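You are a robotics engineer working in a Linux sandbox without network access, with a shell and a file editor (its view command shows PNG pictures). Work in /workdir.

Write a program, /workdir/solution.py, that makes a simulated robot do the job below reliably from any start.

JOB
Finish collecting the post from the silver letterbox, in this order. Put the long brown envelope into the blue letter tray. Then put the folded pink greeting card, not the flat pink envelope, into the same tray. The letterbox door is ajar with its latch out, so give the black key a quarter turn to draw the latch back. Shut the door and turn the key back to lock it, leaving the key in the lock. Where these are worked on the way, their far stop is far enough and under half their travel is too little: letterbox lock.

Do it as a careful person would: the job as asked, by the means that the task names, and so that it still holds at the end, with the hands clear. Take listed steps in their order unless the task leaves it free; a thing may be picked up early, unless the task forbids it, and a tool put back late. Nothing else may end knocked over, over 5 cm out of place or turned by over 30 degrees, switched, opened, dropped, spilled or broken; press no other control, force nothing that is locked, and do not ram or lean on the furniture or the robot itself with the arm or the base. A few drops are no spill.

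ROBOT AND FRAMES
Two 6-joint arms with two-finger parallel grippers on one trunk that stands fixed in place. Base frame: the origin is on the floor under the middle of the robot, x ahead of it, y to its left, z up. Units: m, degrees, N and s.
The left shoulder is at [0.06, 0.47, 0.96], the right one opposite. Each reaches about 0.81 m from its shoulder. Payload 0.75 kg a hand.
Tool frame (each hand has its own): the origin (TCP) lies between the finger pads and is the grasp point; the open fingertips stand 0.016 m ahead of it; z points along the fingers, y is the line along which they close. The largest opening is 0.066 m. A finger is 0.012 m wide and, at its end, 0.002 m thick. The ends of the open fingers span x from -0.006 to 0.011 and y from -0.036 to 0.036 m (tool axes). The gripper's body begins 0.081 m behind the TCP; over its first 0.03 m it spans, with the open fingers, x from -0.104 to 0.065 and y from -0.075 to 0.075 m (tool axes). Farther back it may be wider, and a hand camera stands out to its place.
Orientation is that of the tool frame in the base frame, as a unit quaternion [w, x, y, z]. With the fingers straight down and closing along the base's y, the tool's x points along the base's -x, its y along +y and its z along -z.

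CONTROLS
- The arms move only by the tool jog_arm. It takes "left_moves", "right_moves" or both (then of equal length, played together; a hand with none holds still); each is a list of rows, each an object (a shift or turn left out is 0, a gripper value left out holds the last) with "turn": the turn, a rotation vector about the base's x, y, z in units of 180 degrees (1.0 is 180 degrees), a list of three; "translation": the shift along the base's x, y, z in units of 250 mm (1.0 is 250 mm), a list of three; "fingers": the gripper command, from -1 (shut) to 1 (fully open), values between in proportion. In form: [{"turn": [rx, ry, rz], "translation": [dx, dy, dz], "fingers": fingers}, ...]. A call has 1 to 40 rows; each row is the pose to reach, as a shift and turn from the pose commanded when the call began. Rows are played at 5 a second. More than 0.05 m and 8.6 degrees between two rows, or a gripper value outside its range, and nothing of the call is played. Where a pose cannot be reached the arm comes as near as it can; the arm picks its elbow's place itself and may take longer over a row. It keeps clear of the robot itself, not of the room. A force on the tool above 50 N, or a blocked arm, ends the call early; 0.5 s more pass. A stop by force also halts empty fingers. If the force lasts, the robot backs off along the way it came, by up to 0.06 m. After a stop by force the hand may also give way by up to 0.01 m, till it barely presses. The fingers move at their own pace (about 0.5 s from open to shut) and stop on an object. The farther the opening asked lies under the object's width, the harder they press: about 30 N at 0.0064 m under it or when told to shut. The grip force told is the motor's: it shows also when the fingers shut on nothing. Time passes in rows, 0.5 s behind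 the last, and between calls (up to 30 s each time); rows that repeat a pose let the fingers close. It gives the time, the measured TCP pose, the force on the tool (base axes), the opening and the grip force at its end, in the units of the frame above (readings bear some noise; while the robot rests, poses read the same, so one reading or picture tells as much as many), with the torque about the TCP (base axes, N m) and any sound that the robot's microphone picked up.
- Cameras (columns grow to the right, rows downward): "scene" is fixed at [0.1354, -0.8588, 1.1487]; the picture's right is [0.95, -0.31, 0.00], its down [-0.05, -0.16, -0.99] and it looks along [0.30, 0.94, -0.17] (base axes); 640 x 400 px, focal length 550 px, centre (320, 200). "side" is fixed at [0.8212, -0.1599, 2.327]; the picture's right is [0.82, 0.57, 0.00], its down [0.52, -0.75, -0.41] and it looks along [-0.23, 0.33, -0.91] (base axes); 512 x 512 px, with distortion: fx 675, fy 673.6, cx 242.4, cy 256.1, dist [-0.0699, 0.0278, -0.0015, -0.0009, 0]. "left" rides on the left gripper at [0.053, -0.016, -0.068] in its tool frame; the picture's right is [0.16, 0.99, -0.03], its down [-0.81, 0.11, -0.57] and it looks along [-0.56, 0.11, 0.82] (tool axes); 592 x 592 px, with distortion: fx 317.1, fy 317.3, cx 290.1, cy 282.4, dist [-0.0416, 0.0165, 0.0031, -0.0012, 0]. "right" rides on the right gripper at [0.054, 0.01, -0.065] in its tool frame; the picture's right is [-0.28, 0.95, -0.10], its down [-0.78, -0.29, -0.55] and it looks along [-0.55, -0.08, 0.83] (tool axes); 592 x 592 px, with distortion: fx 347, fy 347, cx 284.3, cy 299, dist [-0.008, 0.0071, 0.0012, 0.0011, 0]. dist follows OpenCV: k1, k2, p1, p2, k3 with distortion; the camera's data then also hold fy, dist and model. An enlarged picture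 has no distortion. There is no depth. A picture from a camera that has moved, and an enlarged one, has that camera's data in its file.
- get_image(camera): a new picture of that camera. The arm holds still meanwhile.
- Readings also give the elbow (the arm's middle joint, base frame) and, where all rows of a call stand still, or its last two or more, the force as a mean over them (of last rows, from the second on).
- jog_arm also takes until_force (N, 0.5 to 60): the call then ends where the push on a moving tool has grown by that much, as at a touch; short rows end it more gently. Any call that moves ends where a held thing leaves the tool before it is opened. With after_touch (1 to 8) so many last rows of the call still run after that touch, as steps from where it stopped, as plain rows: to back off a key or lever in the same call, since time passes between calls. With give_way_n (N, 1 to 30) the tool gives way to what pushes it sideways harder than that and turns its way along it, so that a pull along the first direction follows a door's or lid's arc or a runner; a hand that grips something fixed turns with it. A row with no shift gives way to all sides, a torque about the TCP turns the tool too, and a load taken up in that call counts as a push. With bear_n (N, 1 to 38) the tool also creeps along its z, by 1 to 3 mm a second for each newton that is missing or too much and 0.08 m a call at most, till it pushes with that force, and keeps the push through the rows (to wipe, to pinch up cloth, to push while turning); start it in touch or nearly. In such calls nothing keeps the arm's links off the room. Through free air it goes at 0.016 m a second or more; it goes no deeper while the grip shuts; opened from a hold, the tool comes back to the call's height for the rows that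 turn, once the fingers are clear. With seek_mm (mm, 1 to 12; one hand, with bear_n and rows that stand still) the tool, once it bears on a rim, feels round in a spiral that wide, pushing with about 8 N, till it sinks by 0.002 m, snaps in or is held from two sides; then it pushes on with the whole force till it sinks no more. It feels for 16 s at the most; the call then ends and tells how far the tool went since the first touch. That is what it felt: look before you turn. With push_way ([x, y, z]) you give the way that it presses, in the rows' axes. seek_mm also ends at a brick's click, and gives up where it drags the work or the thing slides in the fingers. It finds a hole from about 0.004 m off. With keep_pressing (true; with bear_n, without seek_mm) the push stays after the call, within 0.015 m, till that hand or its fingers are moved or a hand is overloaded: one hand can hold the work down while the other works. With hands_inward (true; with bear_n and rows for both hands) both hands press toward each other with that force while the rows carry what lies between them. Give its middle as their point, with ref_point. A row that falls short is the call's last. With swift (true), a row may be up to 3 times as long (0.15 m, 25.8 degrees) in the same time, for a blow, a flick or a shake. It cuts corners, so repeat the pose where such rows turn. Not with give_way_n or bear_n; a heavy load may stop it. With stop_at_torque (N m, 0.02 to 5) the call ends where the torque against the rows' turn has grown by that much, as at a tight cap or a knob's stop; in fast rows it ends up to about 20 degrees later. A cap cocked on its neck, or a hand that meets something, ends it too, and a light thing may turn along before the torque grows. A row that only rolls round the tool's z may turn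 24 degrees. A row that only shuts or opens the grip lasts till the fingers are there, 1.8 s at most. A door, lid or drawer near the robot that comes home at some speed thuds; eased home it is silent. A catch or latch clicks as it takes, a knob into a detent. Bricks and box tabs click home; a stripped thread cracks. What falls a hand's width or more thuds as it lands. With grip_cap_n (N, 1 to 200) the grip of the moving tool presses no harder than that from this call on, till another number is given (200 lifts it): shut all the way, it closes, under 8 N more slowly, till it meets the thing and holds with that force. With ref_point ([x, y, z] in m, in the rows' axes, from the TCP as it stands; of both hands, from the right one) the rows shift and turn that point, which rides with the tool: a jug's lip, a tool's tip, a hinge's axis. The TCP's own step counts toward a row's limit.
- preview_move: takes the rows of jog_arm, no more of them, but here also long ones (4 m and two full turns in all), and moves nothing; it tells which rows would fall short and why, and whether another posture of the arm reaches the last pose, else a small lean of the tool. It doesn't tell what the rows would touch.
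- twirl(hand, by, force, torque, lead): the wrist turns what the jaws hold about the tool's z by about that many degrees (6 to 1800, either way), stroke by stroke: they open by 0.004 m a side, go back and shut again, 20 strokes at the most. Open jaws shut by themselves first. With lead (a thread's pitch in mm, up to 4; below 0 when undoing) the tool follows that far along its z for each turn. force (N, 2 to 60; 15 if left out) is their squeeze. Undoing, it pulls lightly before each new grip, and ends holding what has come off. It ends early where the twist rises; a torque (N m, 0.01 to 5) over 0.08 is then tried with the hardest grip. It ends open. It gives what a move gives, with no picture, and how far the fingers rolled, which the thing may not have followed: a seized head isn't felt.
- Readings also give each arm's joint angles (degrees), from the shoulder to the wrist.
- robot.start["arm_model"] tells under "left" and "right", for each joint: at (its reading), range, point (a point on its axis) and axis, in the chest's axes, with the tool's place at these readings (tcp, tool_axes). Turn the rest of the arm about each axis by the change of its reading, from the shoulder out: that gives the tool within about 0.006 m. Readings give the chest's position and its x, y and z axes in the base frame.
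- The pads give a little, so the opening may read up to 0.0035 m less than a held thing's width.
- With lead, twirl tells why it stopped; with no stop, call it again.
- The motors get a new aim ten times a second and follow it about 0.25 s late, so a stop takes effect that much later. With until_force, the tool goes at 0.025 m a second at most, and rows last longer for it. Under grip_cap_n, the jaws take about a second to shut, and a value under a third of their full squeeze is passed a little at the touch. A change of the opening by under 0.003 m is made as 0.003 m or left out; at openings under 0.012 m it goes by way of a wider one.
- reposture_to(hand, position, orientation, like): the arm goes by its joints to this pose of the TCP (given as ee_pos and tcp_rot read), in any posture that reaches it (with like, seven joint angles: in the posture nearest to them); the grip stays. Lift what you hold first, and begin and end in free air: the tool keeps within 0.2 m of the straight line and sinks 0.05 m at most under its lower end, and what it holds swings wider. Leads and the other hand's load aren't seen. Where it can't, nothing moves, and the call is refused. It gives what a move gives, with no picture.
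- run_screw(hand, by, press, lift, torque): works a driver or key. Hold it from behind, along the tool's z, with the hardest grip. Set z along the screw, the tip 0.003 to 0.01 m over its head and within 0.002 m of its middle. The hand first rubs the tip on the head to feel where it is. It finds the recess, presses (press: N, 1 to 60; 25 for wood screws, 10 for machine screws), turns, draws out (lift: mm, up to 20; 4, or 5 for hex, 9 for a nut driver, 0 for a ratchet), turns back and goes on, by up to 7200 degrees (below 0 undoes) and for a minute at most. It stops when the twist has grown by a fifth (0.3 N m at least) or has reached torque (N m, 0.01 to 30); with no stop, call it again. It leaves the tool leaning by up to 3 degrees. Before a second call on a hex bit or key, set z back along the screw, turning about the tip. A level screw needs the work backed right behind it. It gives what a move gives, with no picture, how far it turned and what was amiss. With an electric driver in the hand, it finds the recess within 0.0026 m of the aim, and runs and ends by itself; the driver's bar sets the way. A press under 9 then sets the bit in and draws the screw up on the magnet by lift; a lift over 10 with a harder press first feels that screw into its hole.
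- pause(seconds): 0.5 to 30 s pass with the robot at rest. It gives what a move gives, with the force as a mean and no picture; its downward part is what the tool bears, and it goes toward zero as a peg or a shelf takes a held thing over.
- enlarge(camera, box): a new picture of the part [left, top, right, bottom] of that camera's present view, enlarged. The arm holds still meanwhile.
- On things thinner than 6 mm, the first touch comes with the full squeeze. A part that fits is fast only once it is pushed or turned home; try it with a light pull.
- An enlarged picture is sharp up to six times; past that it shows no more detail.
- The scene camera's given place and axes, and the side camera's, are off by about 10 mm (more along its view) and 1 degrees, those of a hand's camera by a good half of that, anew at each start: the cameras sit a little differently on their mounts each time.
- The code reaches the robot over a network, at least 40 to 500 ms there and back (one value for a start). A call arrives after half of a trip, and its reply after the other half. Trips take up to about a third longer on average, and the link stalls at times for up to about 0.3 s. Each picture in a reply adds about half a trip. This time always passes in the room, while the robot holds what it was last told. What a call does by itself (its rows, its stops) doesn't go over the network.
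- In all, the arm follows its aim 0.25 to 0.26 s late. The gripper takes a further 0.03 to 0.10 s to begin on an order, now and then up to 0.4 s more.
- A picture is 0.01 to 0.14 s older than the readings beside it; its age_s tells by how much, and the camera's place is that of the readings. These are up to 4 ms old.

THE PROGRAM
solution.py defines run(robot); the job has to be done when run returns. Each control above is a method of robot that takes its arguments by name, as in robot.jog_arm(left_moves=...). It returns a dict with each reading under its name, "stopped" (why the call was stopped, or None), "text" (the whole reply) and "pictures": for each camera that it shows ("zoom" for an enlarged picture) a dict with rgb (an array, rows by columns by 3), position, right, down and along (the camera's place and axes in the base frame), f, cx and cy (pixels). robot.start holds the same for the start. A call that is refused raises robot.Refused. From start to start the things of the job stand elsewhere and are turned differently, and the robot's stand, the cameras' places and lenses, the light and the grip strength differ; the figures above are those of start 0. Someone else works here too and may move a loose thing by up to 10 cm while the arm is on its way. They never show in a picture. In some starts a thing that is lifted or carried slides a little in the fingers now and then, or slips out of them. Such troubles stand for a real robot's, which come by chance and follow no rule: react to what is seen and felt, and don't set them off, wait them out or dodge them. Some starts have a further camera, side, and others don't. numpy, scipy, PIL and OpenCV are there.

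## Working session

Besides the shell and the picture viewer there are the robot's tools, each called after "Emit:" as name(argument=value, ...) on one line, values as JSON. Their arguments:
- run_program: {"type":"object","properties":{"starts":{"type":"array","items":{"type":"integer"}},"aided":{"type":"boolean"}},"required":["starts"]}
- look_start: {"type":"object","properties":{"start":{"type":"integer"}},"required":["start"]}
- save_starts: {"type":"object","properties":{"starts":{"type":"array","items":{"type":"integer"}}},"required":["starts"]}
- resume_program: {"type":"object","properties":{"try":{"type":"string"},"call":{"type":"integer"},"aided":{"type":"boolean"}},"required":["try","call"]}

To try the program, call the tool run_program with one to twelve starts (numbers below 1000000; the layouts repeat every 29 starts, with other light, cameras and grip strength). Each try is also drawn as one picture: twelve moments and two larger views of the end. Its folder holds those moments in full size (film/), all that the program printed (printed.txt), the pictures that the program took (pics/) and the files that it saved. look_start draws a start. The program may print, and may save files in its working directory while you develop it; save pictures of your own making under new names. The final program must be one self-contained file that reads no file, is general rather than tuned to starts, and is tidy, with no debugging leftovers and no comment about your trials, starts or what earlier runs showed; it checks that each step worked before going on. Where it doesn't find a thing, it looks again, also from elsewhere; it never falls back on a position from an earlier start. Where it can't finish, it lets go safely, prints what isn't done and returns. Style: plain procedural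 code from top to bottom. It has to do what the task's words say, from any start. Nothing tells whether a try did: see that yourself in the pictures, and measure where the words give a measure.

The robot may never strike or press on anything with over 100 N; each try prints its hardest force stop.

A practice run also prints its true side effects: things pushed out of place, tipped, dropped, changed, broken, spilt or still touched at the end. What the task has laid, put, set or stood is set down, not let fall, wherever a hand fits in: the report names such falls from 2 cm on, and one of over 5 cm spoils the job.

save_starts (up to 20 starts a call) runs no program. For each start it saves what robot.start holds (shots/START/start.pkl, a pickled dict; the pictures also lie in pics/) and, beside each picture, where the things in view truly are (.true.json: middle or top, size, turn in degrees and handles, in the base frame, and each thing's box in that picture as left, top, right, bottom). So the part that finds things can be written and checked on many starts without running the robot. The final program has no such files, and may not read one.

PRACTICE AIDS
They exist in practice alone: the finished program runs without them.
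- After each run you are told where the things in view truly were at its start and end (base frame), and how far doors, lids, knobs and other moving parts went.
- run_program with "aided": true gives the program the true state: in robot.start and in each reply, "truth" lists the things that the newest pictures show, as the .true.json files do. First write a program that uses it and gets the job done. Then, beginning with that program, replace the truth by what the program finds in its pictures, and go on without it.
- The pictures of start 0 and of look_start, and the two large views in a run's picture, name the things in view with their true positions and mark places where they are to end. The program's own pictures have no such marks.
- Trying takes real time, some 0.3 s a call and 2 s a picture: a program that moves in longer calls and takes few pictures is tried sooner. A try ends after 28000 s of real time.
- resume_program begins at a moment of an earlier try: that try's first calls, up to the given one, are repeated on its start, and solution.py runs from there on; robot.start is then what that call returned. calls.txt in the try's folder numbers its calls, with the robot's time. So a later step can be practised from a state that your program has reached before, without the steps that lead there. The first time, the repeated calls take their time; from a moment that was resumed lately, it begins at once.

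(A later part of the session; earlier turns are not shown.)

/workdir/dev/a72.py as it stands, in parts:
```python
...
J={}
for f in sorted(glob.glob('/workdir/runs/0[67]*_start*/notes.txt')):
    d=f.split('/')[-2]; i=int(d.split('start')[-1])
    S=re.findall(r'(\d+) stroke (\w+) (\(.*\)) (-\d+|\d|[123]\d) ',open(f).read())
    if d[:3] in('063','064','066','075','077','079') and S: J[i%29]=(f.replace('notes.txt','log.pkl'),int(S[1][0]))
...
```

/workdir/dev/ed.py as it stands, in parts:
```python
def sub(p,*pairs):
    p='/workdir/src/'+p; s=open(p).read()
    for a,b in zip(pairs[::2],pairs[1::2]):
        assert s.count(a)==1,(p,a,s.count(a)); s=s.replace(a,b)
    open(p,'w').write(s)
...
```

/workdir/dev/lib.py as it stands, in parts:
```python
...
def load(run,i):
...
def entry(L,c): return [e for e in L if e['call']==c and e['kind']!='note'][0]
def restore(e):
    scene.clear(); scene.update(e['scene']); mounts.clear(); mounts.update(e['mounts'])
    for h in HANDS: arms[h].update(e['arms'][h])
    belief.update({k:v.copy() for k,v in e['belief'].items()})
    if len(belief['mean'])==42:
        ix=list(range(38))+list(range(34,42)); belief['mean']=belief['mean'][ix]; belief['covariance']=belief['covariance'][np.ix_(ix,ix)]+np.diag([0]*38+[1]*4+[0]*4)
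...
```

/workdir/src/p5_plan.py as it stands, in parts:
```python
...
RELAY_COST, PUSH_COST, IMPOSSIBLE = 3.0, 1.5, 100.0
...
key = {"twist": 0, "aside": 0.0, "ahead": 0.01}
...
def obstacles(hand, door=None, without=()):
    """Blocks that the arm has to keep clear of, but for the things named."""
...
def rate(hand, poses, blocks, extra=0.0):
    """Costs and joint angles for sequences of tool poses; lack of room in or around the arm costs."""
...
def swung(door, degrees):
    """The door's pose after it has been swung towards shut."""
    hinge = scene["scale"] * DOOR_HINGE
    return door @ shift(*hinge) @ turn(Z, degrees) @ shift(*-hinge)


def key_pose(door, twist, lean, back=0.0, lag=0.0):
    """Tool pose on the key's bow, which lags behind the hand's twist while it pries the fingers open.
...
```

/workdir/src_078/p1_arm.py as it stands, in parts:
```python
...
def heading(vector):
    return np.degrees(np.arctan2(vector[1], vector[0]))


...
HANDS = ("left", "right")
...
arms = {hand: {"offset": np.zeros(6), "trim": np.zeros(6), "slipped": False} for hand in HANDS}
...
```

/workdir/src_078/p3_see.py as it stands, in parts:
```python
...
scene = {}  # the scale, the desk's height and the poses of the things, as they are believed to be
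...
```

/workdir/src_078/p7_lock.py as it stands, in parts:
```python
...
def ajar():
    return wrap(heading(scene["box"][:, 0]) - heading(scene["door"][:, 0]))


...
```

```bash
cd /workdir && sed -n 1,345p src/p5_plan.py
```

```text
# ---------------------------------------------------------------- planning

# Balls (x, y, z, radius) that cover the wrist and the gripper's body, in the tool frame.
GRIPPER_BALLS = np.array(
    [(0, 0, -0.2, 0.036), (0, 0, -0.16, 0.034), (0, 0, -0.118, 0.038), (-0.083, 0, -0.103, 0.032),
     (0.05, 0, -0.074, 0.022), (-0.004, 0.036, -0.06, 0.024), (-0.004, -0.036, -0.06, 0.024)]
    + [(x, y, -0.09, 0.016) for x in (-0.021, 0.021) for y in (-0.063, 0.063)])
FOREARM_BALLS = np.array([(0, 0, z, 0.032) for z in np.linspace(0, 0.25, 6)])
FINGER_BALLS = np.array([(0.002, y, z, radius)
                         for y in (-0.024, 0.024) for z, radius in ((0.011, 0.006), (-0.02, 0.014))])
TIP_BALL = (0, 0, 0, 0.035)
JOINT_COMFORT = np.array([15, 12, 28, 25, 18, 20])
RELAY_COST, PUSH_COST, IMPOSSIBLE = 3.0, 1.5, 100.0
SLIDE = 0.035  # a bent sheet slides on about this far as it is let go
KEY_READY = 0.04  # from this far back the hand has its last look at the key
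KEY_PLAY = 17  # the key turns this far before the lock follows

# The key's twist, where its bow is to lie from the TCP and, once felt, how far it pries the fingers.
key = {"twist": 0, "aside": 0.0, "ahead": 0.01}


def combinations(*choices):
    """For each range of choices, its value in every combination of them."""
    return np.transpose(list(itertools.product(*choices)))


def block(pose, low, high):
    return pose @ shift(*np.add(low, high) / 2), np.subtract(high, low) / 2


def obstacles(hand, door=None, without=()):
    """Blocks that the arm has to keep clear of, but for the things named."""
    size = scene["scale"]
    blocks = {"robot": [block(np.eye(4), (-0.24, -0.6, 0.775), (0.18, 0.6, 0.833)),
                        block(np.eye(4), (-0.26, -0.07, 0.8), (-0.12, 0.07, 1.6)),
                        block(shift(*SHOULDER[hand]), (-0.075, -0.075, -0.13), (0.075, 0.075, 0.03)),
                        block(shift(*SHOULDER[OTHER[hand]]), (-0.15, -0.1, -0.13), (0.3, 0.1, 0.55))],
              "desk": [block(shift(z=scene["desk"]), (-2, -2, -1), (2, 2, 0))]}
    if "box" in scene:
        blocks["box"] = [block(scene["box"], -size * BOX_HALF, size * BOX_HALF),
                         block(scene["door"] if door is None else door, *size * DOOR_EXTENT)]
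        blocks["wall"] = [block(scene["box"], (0.25, -2, -1), (1, 2, 2))]
    for name in SHAPES.keys() & scene.keys():
        parts = parts_of(name) if name == "tray" else [np.vstack(parts_of(name))]
        blocks[name] = [block(scene[name], part.min(axis=0), part.max(axis=0)) for part in parts]
    return [each for name, group in blocks.items() if name not in without for each in group]


def gaps(poses, balls, blocks):
    """For each pose, the least distance between the balls that it carries and the blocks."""
    points = balls[:, :3] @ np.swapaxes(poses[..., :3, :3], -1, -2) + poses[..., None, :3, 3]
    least = np.full(poses.shape[:-2], 1.0)
    for pose, half in blocks:
        beyond = np.abs(apply(inverse(pose), points)) - half
        distance = np.linalg.norm(np.maximum(beyond, 0), axis=-1) + np.minimum(beyond.max(axis=-1), 0)
        least = np.minimum(least, (distance - balls[:, 3]).min(axis=-1))
    return least


def arm_gaps(hand, joints, blocks):
    _, forearm, tool = link_poses(hand, joints)
    return np.minimum(gaps(forearm, FOREARM_BALLS, blocks), gaps(tool, GRIPPER_BALLS, blocks))


def strain(margin, comfortable):
    """A cost that is nil for a comfortable margin and rises steeply once none is left."""
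    lack = np.maximum(0, 1 - margin / comfortable)
    return lack**2 + IMPOSSIBLE * lack * (lack > 1)


def rate(hand, poses, blocks, extra=0.0):
    """Costs and joint angles for sequences of tool poses; lack of room in or around the arm costs."""
    joints = np.array([joints_for(hand, poses, bend) for bend in (1, -1)])
    readings = joints - arms[hand]["offset"]
    margins = np.minimum(readings - JOINT_LOW, JOINT_HIGH - readings).min(axis=2)
    jumps = np.abs(np.diff(joints, axis=2)).max(axis=(2, 3), initial=0)
    costs = extra + strain(margins, JOINT_COMFORT).sum(axis=2) + strain(110 - jumps, 60)
    costs += strain(np.abs(joints[..., 4]).min(axis=2) - 8, 22)  # a straight wrist can't be steered
    costs += IMPOSSIBLE * (joints[..., 2].min(axis=2) < JOINT_LOW[2])  # beyond reach, whatever the offset
    able = joints[costs < IMPOSSIBLE]
    back_of_desk = [block(scene["box"], (0.03, -1, -1), (1, 1, 0.07))]
    room = arm_gaps(hand, able, blocks).min(axis=1)
    costs[costs < IMPOSSIBLE] += (3 * strain(room, 0.05) + 6 * strain(room, 0.018)
                                  + np.clip(0.5 - arm_gaps(hand, able, back_of_desk).min(axis=1) / 0.12, 0, 1))
    return costs.min(axis=0), joints[costs.argmin(axis=0), range(len(poses))]


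def route(hand, goal, load, without):
    """The shortest way to a posture that stays high and clear; load is balls in the hand."""
    start, routes, detours = arms[hand]["joints"], [], []
    for part, shoulder, elbow in itertools.product((0, 0.3), (0, -12, -25, -40, -60), (0, -20, -45, 20)):
        vias = np.array([[1 - part, part], [part, 1 - part]]) @ [start, goal] + [0, shoulder, elbow, 0, 0, 0]
        routes.append([start, *np.clip(vias, JOINT_LOW, JOINT_HIGH), goal])
        detours.append(np.hypot(shoulder, elbow) * (1 - part) / 150)
    routes = np.array(routes)
    joints = np.concatenate([np.linspace(routes[:, i], routes[:, i + 1], 15, axis=1) for i in range(3)], axis=1)
    tools, costs = tool_pose(hand, joints), np.array(detours)
    balls = np.array([TIP_BALL, *load])
    low_air = [block(shift(z=scene["desk"]), (-2, -2, -1), (2, 2, 0.2))]
    for blocks, weight in ((obstacles(hand, without=without), 10), (low_air, 0.3)):
        gap = np.minimum(arm_gaps(hand, joints, blocks), gaps(tools, balls, blocks))
        lack = np.maximum(0, 1 - gap / 0.08) ** 2
        costs += weight * (lack.max(axis=1) + lack.mean(axis=1))
    return routes[costs.argmin(), 1:]


def travel(robot, hand, goal, load=(), without=(), opening=None):
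    """Go to a posture, planning anew if the arm halts on the way. Returns whether it arrived."""
    for _ in range(3):
        if follow(robot, hand, route(hand, goal, load, without), 0.02 if len(load) else 0.035, opening):
            return True
        if arms[hand]["slipped"]:
            break
    return False


def viewpoint(view, points, posture, load=(), without=(), eye=None):
    """A posture near the given one from which a hand, screened as in its view, sees the points."""
    hand = view["camera"]
    blocks = obstacles(hand, without=without)
    free = cv2.distanceTransform(np.pad(np.uint8(~view["screened"]), 1), cv2.DIST_L2, 3)
    best, chance = posture, np.random.default_rng(0)
    for spread in (30, 30, 20, 10, 5):
        joints = np.clip([best, *chance.normal(best, spread, (800, 6))], JOINT_LOW + 5, JOINT_HIGH - 5)
        tools = tool_pose(hand, joints)
        back = view["tool"] @ inverse(tools)
        pixels = project(view, points @ np.swapaxes(back[:, :3, :3], 1, 2) + back[:, None, :3, 3])
        room = np.minimum(arm_gaps(hand, joints, blocks), gaps(tools, np.array([TIP_BALL, *load]), blocks))
        in_view = np.minimum(sample(free, pixels) / 35, 1).mean(axis=1)
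        costs = np.linalg.norm(joints - posture, axis=1) / 200 - 3 * in_view
        costs += strain(room - 0.02, 0.04) + strain(np.sign(posture[4]) * joints[:, 4] - 12, 15)
        if eye is not None:
            costs += np.linalg.norm((tools @ mounts[hand])[:, :3, 3] - eye, axis=1) ** 2 / 0.02
        best = joints[costs.argmin()]
    return best


def pinch(yaw, pitch, roll):
    """Tool pose that has the pads at the origin."""
    return pointing(yaw, pitch, roll) @ shift(*-PADS)


def sheet_size(name):
    sizes = {"envelope": (ENVELOPE_LENGTH, ENVELOPE_WIDTH), "card": (CARD_HEIGHT, CARD_WIDTH),
             "fallen card": (CARD_WIDTH, CARD_HEIGHT)}
    return scene["scale"] * np.array(sizes[name])


# A grip consists of the tool poses, in the thing's frame, for looking, getting ready, pinching and
# lifting; the held edge in the tool frame (x runs along the sheet, z is up once it lies); and a cost.

def edge_grips(name):
    """Ways to take the envelope by an end that juts out, or the fallen card by its raised edge."""
    length, width = sheet_size(name)
    if name == "envelope":
        edges, tilts = turn(Z, [-90, 90]) @ shift(-length / 2), [4]
    else:
        edges, tilts = [shift(-length / 2) @ turn(Y, -2 * CARD_SPREAD) @ shift(length) @ turn(Z, 180)], [4, 20, 35]
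    for edge, tilt, yaw, roll in itertools.product(edges, tilts, range(-120, 121, 15), (-90, 90)):
        hold = edge @ shift(0.014, (0.016 - width / 2) * np.clip(yaw / 75, -1, 1)) @ turn(Z, yaw)
        grasp = hold @ pinch(0, tilt, roll)
        poses = [hold @ pinch(0, 32, roll) @ shift(z=-0.1), grasp @ shift(z=-0.045), grasp,
                 shift(z=0.07) @ grasp @ shift(z=-0.02)]
        yield poses, inverse(hold @ pinch(0, 0, roll)) @ edge, (yaw / 90) ** 2 + (tilt / 25) ** 2


def card_grips():
    """Ways to take the card by the free upper corner of one leaf."""
    length, width = sheet_size("card")
    fold = shift(-width * np.cos(np.radians(CARD_SPREAD)) / 2, 0, length)
    for side, lean, tilt, roll in itertools.product((-1, 1), range(-25, 76, 25), range(-30, 31, 15), (-90, 90)):
        upper, lower = (fold @ turn(Z, leaf * CARD_SPREAD) @ shift(width / 2) @ turn(Z, 90 * side) @ turn(Y, 90)
                        for leaf in (side, -side))
        hold = upper @ shift(0.025, side * (0.024 - width / 2)) @ turn(Z, side * lean)
        grasp = hold @ pinch(0, tilt, roll)
        poses = [shift(z=0.03) @ grasp @ shift(z=-0.11), grasp @ shift(z=-0.055), grasp, shift(z=0.1) @ grasp]
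        yield poses, inverse(hold @ pinch(0, 0, roll)) @ lower, (lean / 90) ** 2 + 0.4 * (lean < 0) + abs(tilt) / 15


def grips_for(name):
    """The poses, held edges and costs of all grips on a thing, as three arrays."""
    grips = card_grips() if name == "card" else edge_grips(name)
    return [np.array(column) for column in zip(*grips)]


def load_balls(name, sheet):
    """Balls that cover a held thing, in the tool frame."""
    length, width = sheet_size(name)
    points = [(x * length, y * width, 0) for x in (0, 0.5, 1) for y in (-0.5, 0.5)]
    return np.c_[apply(sheet, points), np.full(len(points), 0.01)]


def rate_grips(hand, name, poses, extra):
    blocks = obstacles(hand, without=(name,))
    room = gaps(poses[:, 2], FINGER_BALLS, blocks)
    return rate(hand, poses, blocks, extra + strain(room, 0.01))


def plan_laying(hand, name, grip):
    """The best way to lay a held thing in the tray, far edge first."""
    length, width = sheet_size(name)
    sheet = grips_for(name)[1][grip]
    x, y, yaw, bend, back = combinations(
        np.linspace(-0.06, 0.06, 5), (-0.03, 0, 0.03), range(0, 360, 15), (0, 0.5, 1), (0, 0.1))
    places = shift(x, y, 0.004) @ turn(Z, yaw)
    reach = np.abs(places[:, :2, 3]) + np.abs(places[:, :2, :2]) @ [length / 2, width / 2]
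    room = (scene["scale"] * np.array([TRAY_LENGTH, TRAY_WIDTH]) / 2 - reach).min(axis=1) - 0.01
    places, bend, back, room = (each[room > 0] for each in (places, bend, back, room))
    far = scene["tray"] @ places @ shift(length / 2)
    off_centre = np.linalg.norm((places @ shift(SLIDE))[:, :2, 3], axis=1)
    hanging = shift(-back, 0, 0.12) @ turn(Y, 40 + 200 * back) @ shift(-length)
    lying = shift((0.1 * bend - 0.94) * length, 0, 0.012 + (0.19 + 0.1 * bend) * length) @ turn(Y, 36 + 34 * bend)
    if name == "fallen card":  # it doesn't bend between its fold and its edge
        lying = turn(Y, 34 + 24 * bend) @ shift(-length)
    poses = np.stack([far @ hanging, far @ turn(Y, 40) @ shift(-length), far @ lying], axis=1) @ inverse(sheet)
    around = obstacles(hand, without=(name, "tray", "desk"))
    descent = np.linspace(poses[:, 0], poses[:, 1], 4, axis=1)
    extra = 2 * strain(room, 0.04) + (off_centre / 0.11) ** 2 + (bend - 0.4) ** 2 + 3 * back
    extra += strain(gaps(descent, load_balls(name, sheet), around).min(axis=1), 0.04)
    blocks = obstacles(hand, without=(name,))
    extra += 15 * strain(gaps(poses[:, 2], FINGER_BALLS, blocks) + 0.015, 0.04)
    costs, joints = rate(hand, poses, blocks, extra)
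    best = costs.argmin()
    rest = apply(far[best], [-length, 0, 0.025]) - (far @ lying)[best, :3, 3]
    return {"cost": costs[best], "poses": poses[best], "joints": joints[best], "rest": rest * (name == "envelope")}


def clutter(places):
    """For each place on the desk, 0 if a view has shown it to be bare, rising to 1 if none has."""
    disc = np.vstack([ring(radius, 10) for radius in np.linspace(0, 0.065, 14)])
    shares = []
    for view in survey:
        place_view(view)
        edges = cv2.morphologyEx(np.log(view["smooth"] + 15), cv2.MORPH_GRADIENT, np.ones((5, 5))).max(axis=2) > 0.15
        shares.append(sample(edges | view["blind"], project(view, places[:, None, :3, 3] + disc), 1.0).mean(axis=1))
    return np.minimum(np.min(shares, axis=0) / 0.04, 1)


def relay_places(name):
    """Where a thing can be set down again, with costs: the envelope on the letterbox, the card on the desk."""
    if name == "envelope":
        x, y, yaw = combinations((-0.018, -0.005), np.linspace(-0.06, 0.06, 5), range(0, 360, 15))
        return scene["box"] @ shift(x, y, scene["scale"] * BOX_HALF[2]) @ turn(Z, yaw), 20 * np.abs(x)
    x, y, yaw = combinations((-0.32, -0.28, -0.24), np.linspace(-0.25, 0.25, 11), range(0, 360, 30))
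    places = scene["box"] @ shift(*scene["scale"] * np.array([x, y, 0 * x - BOX_HALF[2]])) @ turn(Z, yaw)
    balls = np.array([(0, 0, height, 0.09) for height in (0.03, 0.1)])
    taken = gaps(places, balls, obstacles("left", without=(name, "desk"))) < 0
    return places, 4 * clutter(places) + IMPOSSIBLE * taken


def plan_relay(hand, name, grip):
    """The best way to set a held thing down where a hand can take it anew and bring it to the tray."""
    poses, _, costs = grips_for(name)
    places, risks = relay_places(name)
    setting, _ = rate_grips(hand, name, places[:, None] @ poses[grip], risks + 3 * costs[grip])
    near, plans = np.argsort(setting)[:90], []
    for taker in HANDS:
        taking, _ = rate_grips(taker, name, (places[near, None, None] @ poses).reshape(-1, 4, 4, 4),
                               np.tile(costs, len(near)))
        totals = setting[near, None] + taking.reshape(len(near), -1)
        total, onward = cheapest(totals.min(axis=0), lambda grip: plan_laying(taker, name, grip)["cost"], 12)
        plans.append({"cost": RELAY_COST + total, "place": places[near[totals[:, onward].argmin()]]})
    return min(plans, key=lambda plan: plan["cost"])


def cheapest(costs, further_cost, most=20):
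    """The least sum of a known cost and a further one that is slow to find, with its index."""
    best = (np.inf, 0)
    for index in np.argsort(costs)[:most]:
        if costs[index] > min(best[0] - 0.3, IMPOSSIBLE):
            break
        best = min(best, (costs[index] + further_cost(index), index))
    return best


def plan_picking(name):
    """The hand and grip that best take a thing and can then bring it to the tray."""
    poses, _, extra = grips_for(name)
    plans = []
    for plan_next, most in ((plan_laying, 12), (plan_relay, 2)):
        for hand in HANDS:
            costs, joints = rate_grips(hand, name, scene[name] @ poses, extra)
            total, grip = cheapest(costs, lambda grip: plan_next(hand, name, grip)["cost"], most)
            plans.append({"cost": total, "hand": hand, "grip": grip, "joints": joints[grip]})
        best = min(plans, key=lambda plan: plan["cost"])
        if best["cost"] < RELAY_COST + 1:
            break
    return best


def swung(door, degrees):
    """The door's pose after it has been swung towards shut."""
    hinge = scene["scale"] * DOOR_HINGE
    return door @ shift(*hinge) @ turn(Z, degrees) @ shift(*-hinge)


def key_pose(door, twist, lean, back=0.0, lag=0.0):
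    """Tool pose on the key's bow, which lags behind the hand's twist while it pries the fingers open.

    lean is along the bow and across it, each with the bow level and upright.
    """
    along, across = (np.interp(twist - lag, (0, 90), ends) for ends in lean)
    bow = door @ shift(*scene["scale"] * KEY_BOW) @ turn(X, twist - lag)
    return bow @ pointing(along, across, lag - 90) @ shift(key["aside"], 0, -key["ahead"] - back)


def best_of_hands(poses, door, extra):
    """The hand that best follows one of several sequences of poses, with the index of that one."""
    plans = []
    for hand in HANDS:
        costs, joints = rate(hand, np.array(poses), obstacles(hand, door), np.array(extra))
        plans.append({"cost": costs.min(), "hand": hand, "index": costs.argmin(), "joints": joints[costs.argmin()]})
    return min(plans, key=lambda plan: plan["cost"])


def plan_stroke(door, swing, twist, goal):
    """The best way to take the key as it stands, swing the door by it and turn it to or towards a goal.

    A lean across the level bow is the last resort, because it levers the letterbox round.
    """
    options, poses, extra, stiff = [], [], [], 1 + key.get("pry", 0) / 40
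    for along, pivot, across, short in itertools.product(
            (0, -6, 6, -12, 12, -20, 20, -27, 27), (0, -6, 6, -12, 12),
            ((0, 0), (0, 4), (0, -4), (2, 4), (2, -4), (5, 0)), (0, 20, 35, 50, 70)):
        lean, reach = ((along, along + pivot), across), goal - np.sign(goal - twist) * short
        if not short or abs(reach - twist) > KEY_PLAY + key.get("pry", 0) + 20:
            options.append({"lean": lean, "reach": reach})
            ready = key_pose(door, twist, lean, KEY_READY)
            poses.append([shift(z=0.05) @ ready, ready]
                         + [key_pose(swung(door, swing), each, lean) for each in np.linspace(twist, reach, 5)])
            flaws = stiff * along / 20, pivot / 7, across[0], across[1] / 4, stiff * short / 33
            extra.append(np.sum(np.square(flaws)))
    plan = best_of_hands(poses, swung(door, swing), extra)
    return dict(plan, swing=swing, **options[plan["index"]])


def plan_push(door, swing):
    """The best way to swing the door by pushing it with the fingertips."""
    yaw, pitch, roll = combinations((-30, 0, 30), (10, 25, 40, 55), (-90, 0, 90, 180))
    grips = shift(*scene["scale"] * PUSH_SPOT) @ pinch(yaw, pitch, roll)
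    way = np.array([door @ shift(-0.05, 0, 0.03), door @ shift(-0.03), swung(door, swing)])
    plan = best_of_hands(way @ grips[:, None], swung(door, swing), (yaw**2 + pitch**2) / 2000)
    return dict(plan, swing=swing, grip=grips[plan["index"]])
```

```bash
cd /workdir && cat src/p7_lock.py src/p9_run.py
```

```text
# ---------------------------------------------------------------- the lock

LATCH_OUT, LATCH_IN = 0, 90  # the lock's two stops
WORKING_ANGLES = {LATCH_IN: (16, 12, 20), LATCH_OUT: (-1.2,)}  # the door's, for turning to each stop
STIFF_PRY = 14  # a lock that twists the bow this far between the fingers is stiff


def ajar():
    return wrap(heading(scene["box"][:, 0]) - heading(scene["door"][:, 0]))


def box_behind(door, angle):
    """The box's pose if its door stands ajar by that angle."""
    return door @ shift(*scene["scale"] * DOOR_HINGE) @ turn(Z, angle) @ shift(*-scene["scale"] * BOX_HINGE)


def expect_door(door, angle):
    suppose("door", door)
    scene["box"] = box_behind(scene["door"], angle)


def observe_door(view):
    """Learn the door's place from a view. Returns its pose as that view shows it, or None."""
    angle = ajar()
    for guess in door_guesses(view, scene["door"]):
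        door, match, quality = find_door(view, guess)
        note("door", round(quality, 2), six(scene["door"], door))
        if quality > 0.63:
            expect_door(door, angle)
            learn({"view": view, "name": "door", "match": match, "pose": door})
            place_view(view)
            return find_door(view, scene["door"])[0]
    return None


def observe_box(view, door):
    """Learn the box's heading: that along which the lines on its top run. Returns whether they show."""
    light = np.log(view["smooth"].mean(axis=2) + 15)
    hidden = np.float32(view["blind"] | grow(silhouette(view, door, [scene["scale"] * box_corners(*DOOR_EXTENT)]), 3))
    x, y = np.meshgrid(np.arange(-0.1, 0.07, 0.001), np.linspace(-0.08, 0.08, 50))
    top = scene["scale"] * np.stack([x, y, 0 * x + BOX_HALF[2]], axis=-1)
    angles, scores = np.arange(-6, 60, 0.5), []
    for angle in angles:
        pixels = project(view, apply(box_behind(door, angle), top))
        slopes = np.clip(np.gradient(sample(light, pixels), axis=1), -0.08, 0.08) * (sample(hidden, pixels, 1.0) == 0)
        scores.append(np.sum(slopes.mean(axis=0) ** 2))
    note("BOX", angles[np.argmax(scores)], "%.1f" % (max(scores) / np.median(scores)), state())
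    if max(scores) < 2.7 * np.median(scores):
        return False
    scene["box"] = box_behind(scene["door"], angles[np.argmax(scores)])
    return True


def observe_key(view, door):
    """Learn the key's twist from its dark bow. Returns whether the bow shows in front of the lock."""
    rim = ring(BOW_RADIUS, 20)
    bow = scene["scale"] * (KEY_BOW + np.vstack([rim + [0, 0, side * BOW_THICKNESS / 2] for side in (-1, 1)]))
    middle = apply(door, bow.mean(axis=0))
    zoom = 3000 * np.linalg.norm(middle - view["pose"][:3, 3]) / view["lens"][0, 0]
    warp = np.diag([zoom, zoom, 1])
    warp[:2, 2] = 80 - zoom * project(view, middle)
    dark = cv2.warpAffine(-brightness(view), warp[:2], (160, 160), borderMode=cv2.BORDER_REPLICATE)
    crop = dict(view, lens=warp @ view["lens"], rgb=dark)
    scores = {}
    for twist in range(-30, 121, 3):
        shape = np.float32(silhouette(crop, door @ turn(X, twist), [bow]))[3:-3, 3:-3]
        shape -= cv2.GaussianBlur(shape, (0, 0), 6)
        scores[twist] = cv2.matchTemplate(dark, shape, cv2.TM_CCORR).max() / (np.linalg.norm(shape) + 1e-6)
    key["twist"] = max(scores, key=scores.get)
    note("KEY", key["twist"], round(max(scores.values())), state())
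    return scores[key["twist"]] > 8


def look_at_letterbox(robot, plan):
    """Look down on the letterbox with the hand of a plan. Returns whether it was found."""
    hand = plan["hand"]
    park(robot, OTHER[hand])
    corners = apply(scene["box"], scene["scale"] * box_corners((-0.09, -0.09, -0.07), (0.03, 0.09, 0.14)))
    found = False
    for posture, eye in ((plan["joints"][0], (-0.27, 0, 0.27)), (overlooking(hand, corners[0]), (-0.27, 0, 0.3)),
                         (overlooking(hand, corners[0]), (-0.35, -0.08, 0.33))):
        travel(robot, hand, viewpoint(open_views[hand], corners, posture, eye=apply(scene["box"], eye)),
               opening=FULL_OPENING)
        view = take_view(robot, hand)
        door = observe_door(view)
        found |= door is not None
        if door is not None and observe_box(view, door):
            break
    return found


def look_at_key(robot, hand):
    """Look at door and key from close by. Returns the door's pose as seen, or None."""
    view = take_view(robot, hand)
    door = observe_door(view)
    if door is None or not observe_key(view, door):
        return None
    return shift(*door[:3, 3]) @ turn(Z, heading(scene["door"][:, 0]))


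def push_door(robot, plan):
    """Swing the door by pushing it with the fingertips."""
    hand, pushed = plan["hand"], swung(scene["door"], plan["swing"])
    before = scene["door"] @ shift(-0.03) @ plan["grip"]
    note("push", hand, round(plan["cost"], 1), plan["index"])
    if travel(robot, hand, plan["joints"][0], opening=0.0) and settle(robot, hand, before, 0.004):
        glide(robot, hand, pushed @ plan["grip"], 0.004)
        expect_door(pushed, ajar() - plan["swing"])
        glide(robot, hand, before, 0.006)


def pry_angle(hand, thickness):
    """How far the hand is twisted against the bow, by how far the bow has pried the fingers open."""
    return np.interp(arms[hand]["opening"] - thickness, (0, 0.001, 0.003, 0.007, 0.012), (0, 13, 19, 32, 44))


def let_go(robot, hand):
    """Open the fingers round the key.

    Near the locked position the key is free to rattle out, so the upper finger beds it in its slot.
    """
    if key["twist"] < 20:
        held = arms[hand]["pose"]
        for opening, lower in ((0.0, 0.005), (0.005, 0.0055), (0.0085, 0.0065)):
            glide(robot, hand, shift(z=-lower) @ held, 0.004, opening)
        glide(robot, hand, held, 0.0007)


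def twist_to(robot, plan, twist, lags, swing=0.0):
    """Twist the pinched key, swinging the door meanwhile. Returns whether the move ran to its end.

    The move is brisk, because the letterbox creeps about for as long as a stiff lock rocks it.
    """
    hand, door, lean = plan["hand"], scene["door"], plan["lean"]
    arm = arms[hand]
    start = key["twist"] + difference(key_pose(door, key["twist"], lean), arm["pose"])[1] @ door[:3, 0]
    span, key["twist"] = abs(twist - start), twist
    poses = np.array([key_pose(swung(door, part * swing), start + part * (twist - start), lean,
                               lag=np.interp(part * span, (0, min(span, 50)), lags))
                      for part in np.linspace(0, 1, int(span / 7) + 2)])
    poses[:, :3, 3] += arm["pose"][:3, 3] - poses[0, :3, 3]
    path = np.unwrap(joints_for(hand, poses, np.sign(arm["joints"][4])), period=360, axis=0)
    return follow(robot, hand, arm["joints"] + path[1:] - path[0], swift=True)


def twist_key(robot, plan, stop):
    """Turn the pinched key to a stop, unless it jams, and untwist. Returns whether it got there."""
    hand, way = plan["hand"], np.sign(stop - 45)
    thickness, pry = arms[hand]["opening"], 0
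    lack = way * (stop - key["twist"]) + KEY_PLAY + key.get("pry", 0)  # what the lock still has to turn
    step = 150 if key.get("pry", 0) > STIFF_PRY else 52
    while True:
        step = min(step, lack + 5, way * (plan["reach"] - key["twist"]))
        pressing = min(step / 60, 1.5) if stop == LATCH_OUT and lack > 35 else 0  # till the latch is behind the frame
        if not twist_to(robot, plan, key["twist"] + way * step, (way * pry, way * key.get("pry", 0)), pressing):
            return False
        pry = pry_angle(hand, thickness)
        note("t%.0f w%.1f" % (key["twist"], arms[hand]["opening"] * 1000), state())
        lack = way * (stop - key["twist"]) + KEY_PLAY + key.setdefault("pry", pry)
        if lack < -2 or pry > max(key["pry"] + 7, STIFF_PRY) or way * (plan["reach"] - key["twist"]) < 1:
            break
        step = 150 if key["pry"] > STIFF_PRY else 20
    if twist_to(robot, plan, stop if lack < 4 else key["twist"] - way * (KEY_PLAY + pry), (way * pry, 0)):
        let_go(robot, hand)
    return lack < 4


def stroke(robot, plan, door, stop):
    """Pinch the key, swing the door by it as planned, turn it and let go. Returns if it met the stop."""
    hand, lean, turned = plan["hand"], plan["lean"], False
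    set_opening(robot, hand, 0.035)
    if settle(robot, hand, key_pose(door, key["twist"], lean), 0.001):
        set_opening(robot, hand, 0.0)
        note("held", arms[hand]["opening"], 1000 * key["aside"])
        if 0.002 < arms[hand]["opening"] < 0.008:
            door = swung(door, plan["swing"])
            expect_door(door, max(0, ajar() - plan["swing"]))
            if glide(robot, hand, key_pose(door, key["twist"], lean), 0.004):
                turned = twist_key(robot, plan, stop)
        else:  # the fingers met short of the bow, or on the lock's bezel behind it
            key["ahead"] += 0.003 * np.sign(arms[hand]["opening"] - BOW_THICKNESS)
        loose = np.interp(arms[hand]["opening"], (0.002, 0.003, 0.012, 0.02), (0.016, 0.025, 0.025, 0.035))
        set_opening(robot, hand, loose)
    glide(robot, hand, arms[hand]["pose"] @ shift(z=-KEY_READY), 0.006)
    set_opening(robot, hand, FULL_OPENING)
    return turned


def plan_turning(stop):
    """The next move towards having the lock at a stop and the door as that needs: a stroke or a push."""
    door, angles = scene["door"], WORKING_ANGLES[stop]
    goal = stop + np.sign(stop - 45) * (KEY_PLAY + key.get("pry", 28) + 10)
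    plans = [plan_stroke(door, max(0, ajar() - angle), key["twist"], goal) for angle in angles]
    plan = min(plans, key=lambda plan: plan["cost"] - 0.6 * (plan is plans[0]))
    note("stroke", plan["hand"], plan["lean"], round(plan["reach"]), round(plan["cost"], 1), "ajar", round(ajar(), 1))
    swing = ajar() - max(0, min(angles) - 2)
    if swing > 7 and plan["cost"] > PUSH_COST + plan_stroke(swung(door, swing), 0, key["twist"], goal)["cost"]:
        return plan_push(door, swing)
    return plan


def turn_key(robot, stop):
    """Turn the key to a stop, with the door swung as that needs. Returns whether it is seen to stand there."""
    exactly = stop == LATCH_OUT
    for _ in range(8):
        if not look_at_letterbox(robot, plan_turning(stop)):
            return False
        plan = plan_turning(stop)
        hand, planned = plan["hand"], key["twist"]
        if plan["cost"] >= IMPOSSIBLE:
            return False
        park(robot, OTHER[hand])
        if "grip" in plan:
            push_door(robot, plan)
        elif travel(robot, hand, plan["joints"][0], opening=FULL_OPENING):
            settle(robot, hand, key_pose(scene["door"], planned, plan["lean"], KEY_READY), 0.003)
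            door = look_at_key(robot, hand)
            if door is not None and abs(key["twist"] - planned) < 20:
                turned = stroke(robot, plan, door, stop)
                door = look_at_key(robot, hand)
                if door is not None:
                    slide = apply(inverse(arms[hand]["pose"]) @ door, scene["scale"] * KEY_BOW)[0]
                    note("s%.0f/1" % (1000 * slide))
                    short = abs(key["twist"] - stop)
                    if turned and exactly and 7 < short < 13:  # one more stroke, which goes that much further
                        key["pry"] += short
                        exactly = False
                    elif turned and short < 13:
                        return True
                    key["aside"] = np.clip(key["aside"] + 0.001 * np.sign(slide) * (abs(slide) > 0.008), -0.002, 0.001)
    return False


def lock_letterbox(robot):
    """Draw the latch back, shut the door and lock it. Returns whether it is seen shut with the key in."""
    for _ in range(2):
        if not (turn_key(robot, LATCH_IN) and turn_key(robot, LATCH_OUT)
                and look_at_letterbox(robot, plan_turning(LATCH_OUT))):
            return False
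        if ajar() < 4:
            return True
    return False


# ---------------------------------------------------------------- the job

def do_job(robot):
    """Work through the steps in their order. Returns what isn't done, or None."""
    get_ready(robot)
    if not find(robot, ["envelope"], survey):
        return "the brown envelope wasn't found, so nothing was begun"
    place_letterbox()
    if not (find(robot, ["card"], survey) and find(robot, ["tray"], survey)):
        return "the card or the tray wasn't found, so nothing was begun"
    place_letterbox()  # anew, as card and tray have sharpened the scale
    note("survey", round(scene["scale"], 3), round(scene["desk"], 3))
    if not put_in_tray(robot, ["envelope"]):
        return "the envelope and the card aren't in the tray, and the letterbox isn't locked"
    if not put_in_tray(robot, ["card", "fallen card"]):
        return "the card isn't in the tray, and the letterbox isn't locked"
    if not lock_letterbox(robot):
        return "the letterbox isn't seen to be shut and locked with its key in"
    return None


def run(robot):
    undone = do_job(robot)
    for hand in HANDS:
        park(robot, hand)
    note("END", undone, state(), ks())
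    if undone:
        print("Not done:", undone)
```

```bash
cd /workdir && python3 - <<'E'
import sys; sys.path.insert(0,'dev')
from ed import sub
sub('p5_plan.py','''            (0, -6, 6, -12, 12, -20, 20, -27, 27), (0, -6, 6, -12, 12),
            ((0, 0), (0, 4), (0, -4), (2, 4), (2, -4), (5, 0)), (0, 20, 35, 50, 70)):''','''            (0, -6, 6, -12, 12, -20, 20), (0, -6, -10, 10),
            ((0, 0), (0, 4), (3, 0), (3, 3), (3, -3), (6, 6)), (0, 20, 45, 60, 75)):''')
sub('p5_plan.py','across[0], across[1] / 4','across[0] / 2, across[1] / 4')
E
sh dev/b.sh && time python3 dev/a72.py | grep -v '^stroke'
```

```text
5 r6,-4u4 | r6,-4u4 | r6,-4u4 | r6,-4u4
7 l-20,-26l-20,-20X3l-20,-20l-20,-20l-20,-20X6u6l-20,-20l-20,-20l-20,-20X6u6 | l-20,-26DEAD@35 | l-20,-20X3u-3DEAD@35 | l-20,-20X3u-3DEAD@50
12 Pr6,0u4 | Pr6,0u4 | Pr6,0u4 | Pr6,0u4
14 l-12,-12r20,20 | l-20,-20r20,20 | l-12,-12X3r20,20 | Pl-12,-12X3DEAD@35
19 r6,-4u4 | r6,-4u4 | r6,-4u4 | r6,-4u4
29 s/plan 1.77
real	1m3.850s
user	2m3.610s
sys	0m1.194s
```

```bash
cd /workdir && for d in runs/0[5-7]*_start*; do s=${d##*start}; if [ $((s%29)) -eq 7 ]; then echo == $d; [ -f $d/notes.txt ] && grep -E 'stroke|push| t-?[0-9]+ w|KEY|END' $d/notes.txt | cut -c1-130; fi; done | tail -120
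```

```text
53 KEY -3 16 L0.0 D25.0
60 t49 w4.2 L36.9 D13.5
61 t69 w4.2 L57.3 D13.2
62 t89 w4.2 L77.4 D13.2
63 t109 w4.4 L90.0 D13.2
64 t112 w4.8 L90.0 D12.9
69 KEY 90 16 L90.0 D12.5
69 stroke left ((-20, -30), (3, -3)) 18 7.8 ajar 15.1
71 stroke left ((-20, -20), (3, -3)) -7 3.9 ajar 12.5
74 KEY 90 15 L90.0 D12.5
79 t38 w4.4 L48.2 D-0.0
80 t18 w4.2 L28.9 D-0.0
81 t-2 w4.4 L9.1 D-0.0
82 t-7 w4.4 L4.4 D-0.0
91 KEY 3 14 L4.5 D0.2
91 stroke right ((20, 20), (0, 0)) -27 1.9 ajar 0.2
97 stroke right ((20, 20), (3, 0)) -27 2.8 ajar 1.0
100 KEY 6 16 L4.5 D0.2
107 t-22 w5.3 L-0.0 D0.1
116 KEY 3 17 L0.1 D0.2
116 stroke right ((20, 20), (3, 0)) -27 2.9 ajar 0.2
120 END None L0.2 D0.2 -3,-1 t2
== runs/061_start5053
68 stroke left ((-12, -12), (0, 0)) 125 1.6 ajar 25.0
70 stroke left ((0, 0), (0, 0)) 145 0.7 ajar 25.5
73 KEY 0 17 L0.0 D25.0
79 t52 w3.8 L36.9 D16.0
80 t72 w3.8 L57.3 D16.0
81 t92 w3.8 L77.0 D15.9
82 t112 w4.2 L90.0 D15.3
87 KEY 87 16 L90.0 D15.0
87 stroke left ((-20, -20), (3, -3)) -7 3.9 ajar 15.2
89 stroke left ((-20, -20), (3, -3)) -7 3.9 ajar 15.0
92 KEY 90 15 L90.0 D15.0
98 t38 w3.8 L52.4 D-0.0
99 t18 w3.8 L32.5 D-0.0
100 t-2 w3.8 L11.7 D0.0
101 t-7 w3.8 L6.5 D0.2
110 KEY 6 14 L6.5 D0.0
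110 stroke right ((12, 12), (3, 0)) -27 2.3 ajar 0.0
114 stroke right ((20, 20), (3, 0)) -27 2.8 ajar 0.0
117 KEY 12 14 L6.5 D0.0
126 t-22 w4.6 L-0.0 D0.1 T1
135 KEY 6 14 L0.0 D0.1
135 stroke right ((20, 20), (3, 0)) -27 2.9 ajar 0.3
139 END None L0.0 D0.1 -2,-1 t2
== runs/062_start5053
70 stroke left ((-6, -6), (3, -3)) 125 3.0 ajar 25.0
75 stroke left ((-6, -6), (0, 0)) 145 0.7 ajar 25.5
78 KEY 0 16 L0.0 D25.0
85 t52 w3.8 L36.7 D15.3
86 t72 w3.8 L57.2 D15.5
87 t92 w3.8 L77.0 D15.7
88 t112 w4.2 L90.0 D15.2
93 KEY 87 15 L90.0 D15.1
93 stroke left ((-20, -30), (0, 0)) 18 6.2 ajar 15.6
99 stroke left ((-20, -20), (3, -3)) -7 3.8 ajar 15.0
105 KEY 90 14 L90.0 D15.1
111 t38 w3.8 L52.7 D0.0
112 t18 w3.8 L32.2 D-0.0
113 t-2 w3.8 L11.8 D0.1
114 t-7 w4.2 L5.8 D-0.0
123 KEY 6 13 L5.8 D0.0
123 stroke right ((20, 20), (0, 0)) -27 2.0 ajar 0.3
127 stroke right ((12, 12), (3, 0)) -27 2.3 ajar 0.5
130 KEY 12 13 L5.8 D0.0
136 t-22 w4.6 L-0.0 D0.0
145 KEY 3 12 L0.1 D0.0
145 stroke right ((20, 20), (0, 0)) -27 2.0 ajar 0.2
148 END None L0.1 D0.0 -2,-1 t2
== runs/063_start6010
48 stroke left ((0, 0), (0, 0)) 145 0.6 ajar 25.0
50 stroke left ((0, 0), (0, 0)) 145 0.8 ajar 26.0
53 KEY -3 17 LNone DNone
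60 t49 w4.2 LNone DNone
61 t69 w4.2 LNone DNone
62 t89 w4.2 LNone DNone
63 t109 w4.4 LNone DNone
64 t112 w4.7 LNone DNone
69 KEY 87 15 LNone DNone
69 stroke left ((-20, -30), (0, 0)) 18 6.2 ajar 15.5
74 stroke left ((-20, -20), (3, -3)) -7 3.8 ajar 14.0
82 KEY 90 14 LNone DNone
90 t38 w4.2 LNone DNone
91 t18 w4.2 LNone DNone
92 t-2 w4.2 LNone DNone
93 t-7 w4.4 LNone DNone
102 KEY 6 14 LNone DNone
102 stroke right ((12, 12), (3, 0)) -27 2.2 ajar 0.0
106 stroke right ((12, 12), (3, 0)) -27 2.3 ajar 1.5
109 KEY 15 13 LNone DNone
114 t-22 w5.1 LNone DNone
123 KEY 6 12 LNone DNone
123 stroke right ((12, 12), (3, 0)) -27 2.3 ajar 0.3
127 END None LNone DNone 
== runs/070_start6039
== runs/077_start6068
68 stroke left ((-6, -6), (0, 0)) 145 0.7 ajar 25.0
71 stroke left ((0, 0), (0, 0)) 145 0.8 ajar 25.5
75 KEY 0 15 LNone DNone
81 t52 w4.1 LNone DNone
82 t72 w4.1 LNone DNone
83 t92 w4.1 LNone DNone
84 t112 w4.3 LNone DNone
90 KEY 87 14 LNone DNone
90 stroke left ((-20, -30), (0, 0)) 18 6.1 ajar 15.6
97 stroke left ((-20, -20), (3, -3)) -7 3.8 ajar 15.5
105 KEY 90 14 LNone DNone
111 t38 w4.1 LNone DNone
112 t18 w4.1 LNone DNone
113 t-2 w4.1 LNone DNone
114 t-7 w4.3 LNone DNone
124 KEY 9 13 LNone DNone
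124 stroke right ((12, 12), (3, 0)) -27 2.4 ajar 0.9
131 stroke right ((20, 20), (3, 0)) -27 2.9 ajar 0.5
136 KEY 15 16 LNone DNone
143 t-22 w4.8 LNone DNone
153 KEY 3 15 LNone DNone
153 stroke right ((12, 12), (3, 0)) -27 2.3 ajar 0.2
158 END None LNone DNone 
```

```bash
cd /workdir && cat > dev/a73.py <<'E'
# which leans make the key reachable at each twist, layouts 7 and 14
from lib import *
import re
J={}
for f in sorted(glob.glob('/workdir/runs/0[67]*_start*/notes.txt')):
    d=f.split('/')[-2]; i=int(d.split('start')[-1])
    S=re.findall(r'(\d+) stroke (\w+) (\(.*\)) (-\d+|\d|[123]\d) ',open(f).read())
    if d[:3] in('063','064','066','075','077','079') and S: J[i%29]=(f.replace('notes.txt','log.pkl'),int(S[1][0]))
for k in (7,14):
    f,c=J[k]; L=pickle.load(open(f,'rb')); e=entry(L,c+1); restore(e); key.update(e['key'])
    door=swung(scene['door'],ajar()); print(k,door[:3,3].round(3),round(heading(door[:,0]),1))
    for hand in HANDS:
        print(hand,arms[hand]['offset'].round(1))
        for al in (-27,-20,-12,0,12,20,27):
            o=''
            for tw in range(90,-61,-15):
                r='  - '
                for ac in sorted(range(-14,15),key=abs):
                    P=key_pose(door,tw,((al,al),(ac,ac)))
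                    cst,j=rate(hand,np.array([[P]]),obstacles(hand,door),np.zeros(1))
                    if cst[0]<IMPOSSIBLE: r='%3d '%ac; break
                o+=r
            print('  %3d:'%al,o)
E
python3 dev/a73.py; grep -n "JOINT_LOW =\|JOINT_HIGH =" src/p1_arm.py
```

```text
7 [0.6 0.  0.8] 6.0
left [-0.4 -0.1  0.2  2.3  1.   2.4]
  -27:   0   0   0   0   0   0   0   3  10   -   - 
  -20:   0   0   0   0   0   0   0   4   9   -   - 
  -12:  -5  -3   0   0   0   2   5   7  10  13   - 
    0:   -   -   -   -   -   -   -  14  12  12  12 
   12:   -   -   -   -   -   -   -   -   -  14  10 
   20:   -   -   -   -   -   -   -   -   -   -  11 
   27:   -   -   -   -   -   -   -   -   -   -  12 
right [-0.3 -0.4  0.   2.6 -0.   2.1]
  -27:   0   4  12   -   -   -   -   -   -   -   - 
  -20:   0   5  10   -   -   -   -   -   -   -   - 
  -12:   5   7  10  13   -   -   -   -   -   -   - 
    0:   -   -  13  12  12  14   -   -   -   -   - 
   12:   -   -   -  14  11   8   5   3   1   0   0 
   20:   -   -   -   -  11   6   1   0   0   0   0 
   27:   -   -   -   -  13   6   0   0   0   0   0 
14 [0.6 0.  0.8] 4.8
left [ 0.1  0.3 -0.1  0.8  0.4 -0.7]
  -27:   0   0   0   0   0   0   0   0   2   9   - 
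  -20:   0   0   0   0   0   0   0   0   1   7  13 
  -12:   0   0   0   0   0   0   0   0   2   5   9 
    0:  -6  -9   -   -   -  14   7   6   5   5   5 
   12:   -   -   -   -   -   -   -   -  12   7   4 
   20:   -   -   -   -   -   -   -   -   -  11   5 
   27:   -   -   -   -   -   -   -   -   -   -   7 
right [ 0.6 -0.3 -0.3  1.2 -1.9  0.1]
  -27:   0   3  10   -   -   -   -   -   -   -   - 
  -20:   0   2   8  14   -   -   -   -   -   -   - 
  -12:   0   3   6  10   -   -   -   -   -   -   - 
    0:  11   8   8   7   8   9  12   -   -   -   - 
   12:   -   -  13   8   5   2   0   0   0   0   0 
   20:   -   -   -  11   5   0   0   0   0   0   0 
   27:   -   -   -  14   6   0   0   0   0   0   0 
99:JOINT_LOW = np.array([-170, -75, 22, -171, -102, -171])
100:JOINT_HIGH = np.array([170, 69, 165, 171, 123, 171])
```

```bash
cd /workdir && sed -n 1,135p src/p1_arm.py
```

```text
"""Put the brown envelope and the pink card into the blue tray, then shut and lock the letterbox.

The hands survey the desk first. Envelope, card and tray are found by colour and outline, the door by
its printed picture; every sighting also calibrates the cameras and the arms' joint readings. Grips
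are chosen by the room that they leave in the joints and around the arm. Each step is checked in a
picture, and tried again if need be, before the next begins.

Poses are 4 x 4 matrices, lengths are metres and angles degrees.
"""
import itertools

import cv2
import numpy as np
from scipy.optimize import least_squares
from scipy.spatial.distance import cdist
from scipy.spatial.transform import Rotation


# ---------------------------------------------------------------- frames

X, Y, Z = 0, 1, 2


def turn(axis, degrees):
    """Rotation about a coordinate axis; an array of angles gives an array of poses."""
    angle = np.radians(degrees)
    pose = np.tile(np.eye(4), np.shape(angle) + (1, 1))
    i, j = (axis + 1) % 3, (axis + 2) % 3
    pose[..., i, i] = pose[..., j, j] = np.cos(angle)
    pose[..., j, i] = np.sin(angle)
    pose[..., i, j] = -pose[..., j, i]
    return pose


def shift(x=0.0, y=0.0, z=0.0):
    offset = np.stack(np.broadcast_arrays(x, y, z), axis=-1)
    pose = np.tile(np.eye(4), offset.shape[:-1] + (1, 1))
    pose[..., :3, 3] = offset
    return pose


def nudge(six):
    """Pose from a shift and a rotation vector in radians."""
    pose = np.eye(4)
    pose[:3, :3] = cv2.Rodrigues(np.array(six[3:], float))[0]
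    pose[:3, 3] = six[:3]
    return pose


def inverse(pose):
    return np.linalg.inv(pose)


def apply(pose, points):
    return np.asarray(points, float) @ pose[:3, :3].T + pose[:3, 3]


def ring(radius, step=30):
    return radius * turn(Z, range(0, 360, step))[:, :3, 0]


def heading(vector):
    return np.degrees(np.arctan2(vector[1], vector[0]))


def wrap(degrees, period=360):
    return (degrees + period / 2) % period - period / 2


def difference(start, end):
    """Shift and rotation vector, in base axes, that lead from one pose to another."""
    rotation = Rotation.from_matrix(end[:3, :3] @ start[:3, :3].T)
    return end[:3, 3] - start[:3, 3], rotation.as_rotvec(degrees=True)


def between(start, end, step=0.015):
    """Poses along the straight way from start (left out) to end."""
    move, spin = difference(start, end)
    count = int(max(np.linalg.norm(move) / step, np.linalg.norm(spin) / 6)) + 1
    poses = np.tile(start, (count, 1, 1))
    part = np.arange(1, count + 1)[:, None] / count
    poses[:, :3, :3] = Rotation.from_rotvec(part * spin, degrees=True).as_matrix() @ start[:3, :3]
    poses[:, :3, 3] += part * move
    return poses


def pointing(yaw, pitch, roll):
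    """Tool orientation: fingers heading yaw, dipped by pitch; at roll 0 the camera hangs below."""
    return turn(Z, yaw) @ turn(Y, 90 + np.asarray(pitch)) @ turn(Z, roll)


# ---------------------------------------------------------------- kinematics

HANDS = ("left", "right")
OTHER = {"left": "right", "right": "left"}
SHOULDER = {"left": np.array([0.06, 0.47, 0.96]), "right": np.array([0.06, -0.47, 0.96])}
JOINT_SIGN = {"left": np.array([-1, 1, 1, -1, 1, -1]), "right": np.ones(6)}
UPPER_ARM, FOREARM, WRIST_TO_TCP, ELBOW_OFFSET = 0.3059, 0.3, 0.1997, 11.23
JOINT_LOW = np.array([-170, -75, 22, -171, -102, -171])
JOINT_HIGH = np.array([170, 69, 165, 171, 123, 171])
FULL_OPENING, FULL_SQUEEZE, GENTLE_SQUEEZE = 0.066, 200, 11
PADS = np.array([0.0025, 0, 0.013])  # where the fingers pinch, in the tool frame


def link_poses(hand, joints):
    """Frames of upper arm (at the shoulder), forearm (at the elbow) and tool; z runs along each."""
    q = np.moveaxis(np.asarray(joints, float), -1, 0)
    upper = shift(*SHOULDER[hand]) @ turn(Z, q[0]) @ turn(Y, q[1] + ELBOW_OFFSET)
    fore = upper @ shift(z=UPPER_ARM) @ turn(Y, q[2] - ELBOW_OFFSET)
    wrist = fore @ shift(z=FOREARM) @ turn(Z, q[3]) @ turn(Y, q[4]) @ turn(Z, q[5])
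    return upper, fore, wrist @ shift(z=WRIST_TO_TCP)


def tool_pose(hand, joints):
    return link_poses(hand, joints)[2]


def joints_for(hand, poses, bend):
    """Joint angles for tool poses, with the wrist bent the way of bend (+1 or -1)."""
    wrist = poses[..., :3, 3] - WRIST_TO_TCP * poses[..., :3, 2] - SHOULDER[hand]
    x, y, z = np.moveaxis(wrist, -1, 0)
    cosine = (x * x + y * y + z * z - UPPER_ARM**2 - FOREARM**2) / (2 * UPPER_ARM * FOREARM)
    elbow = np.arccos(np.clip(cosine, -1, 0.985))
    lean = np.arctan2(np.hypot(x, y), z)
    lean = lean - np.arctan2(FOREARM * np.sin(elbow), UPPER_ARM + FOREARM * np.cos(elbow))
    waist, lean, elbow = np.degrees([np.arctan2(y, x), lean, elbow])
    m = turn(Y, -lean - elbow) @ turn(Z, -waist) @ poses
    angles = np.degrees([np.arctan2(bend * m[..., 1, 2], bend * m[..., 0, 2]),
                         bend * np.arccos(np.clip(m[..., 2, 2], -1, 1)),
                         np.arctan2(bend * m[..., 2, 1], -bend * m[..., 2, 0])])
    return np.stack([waist, lean - ELBOW_OFFSET, elbow + ELBOW_OFFSET, *angles], axis=-1)


# ---------------------------------------------------------------- moving
```

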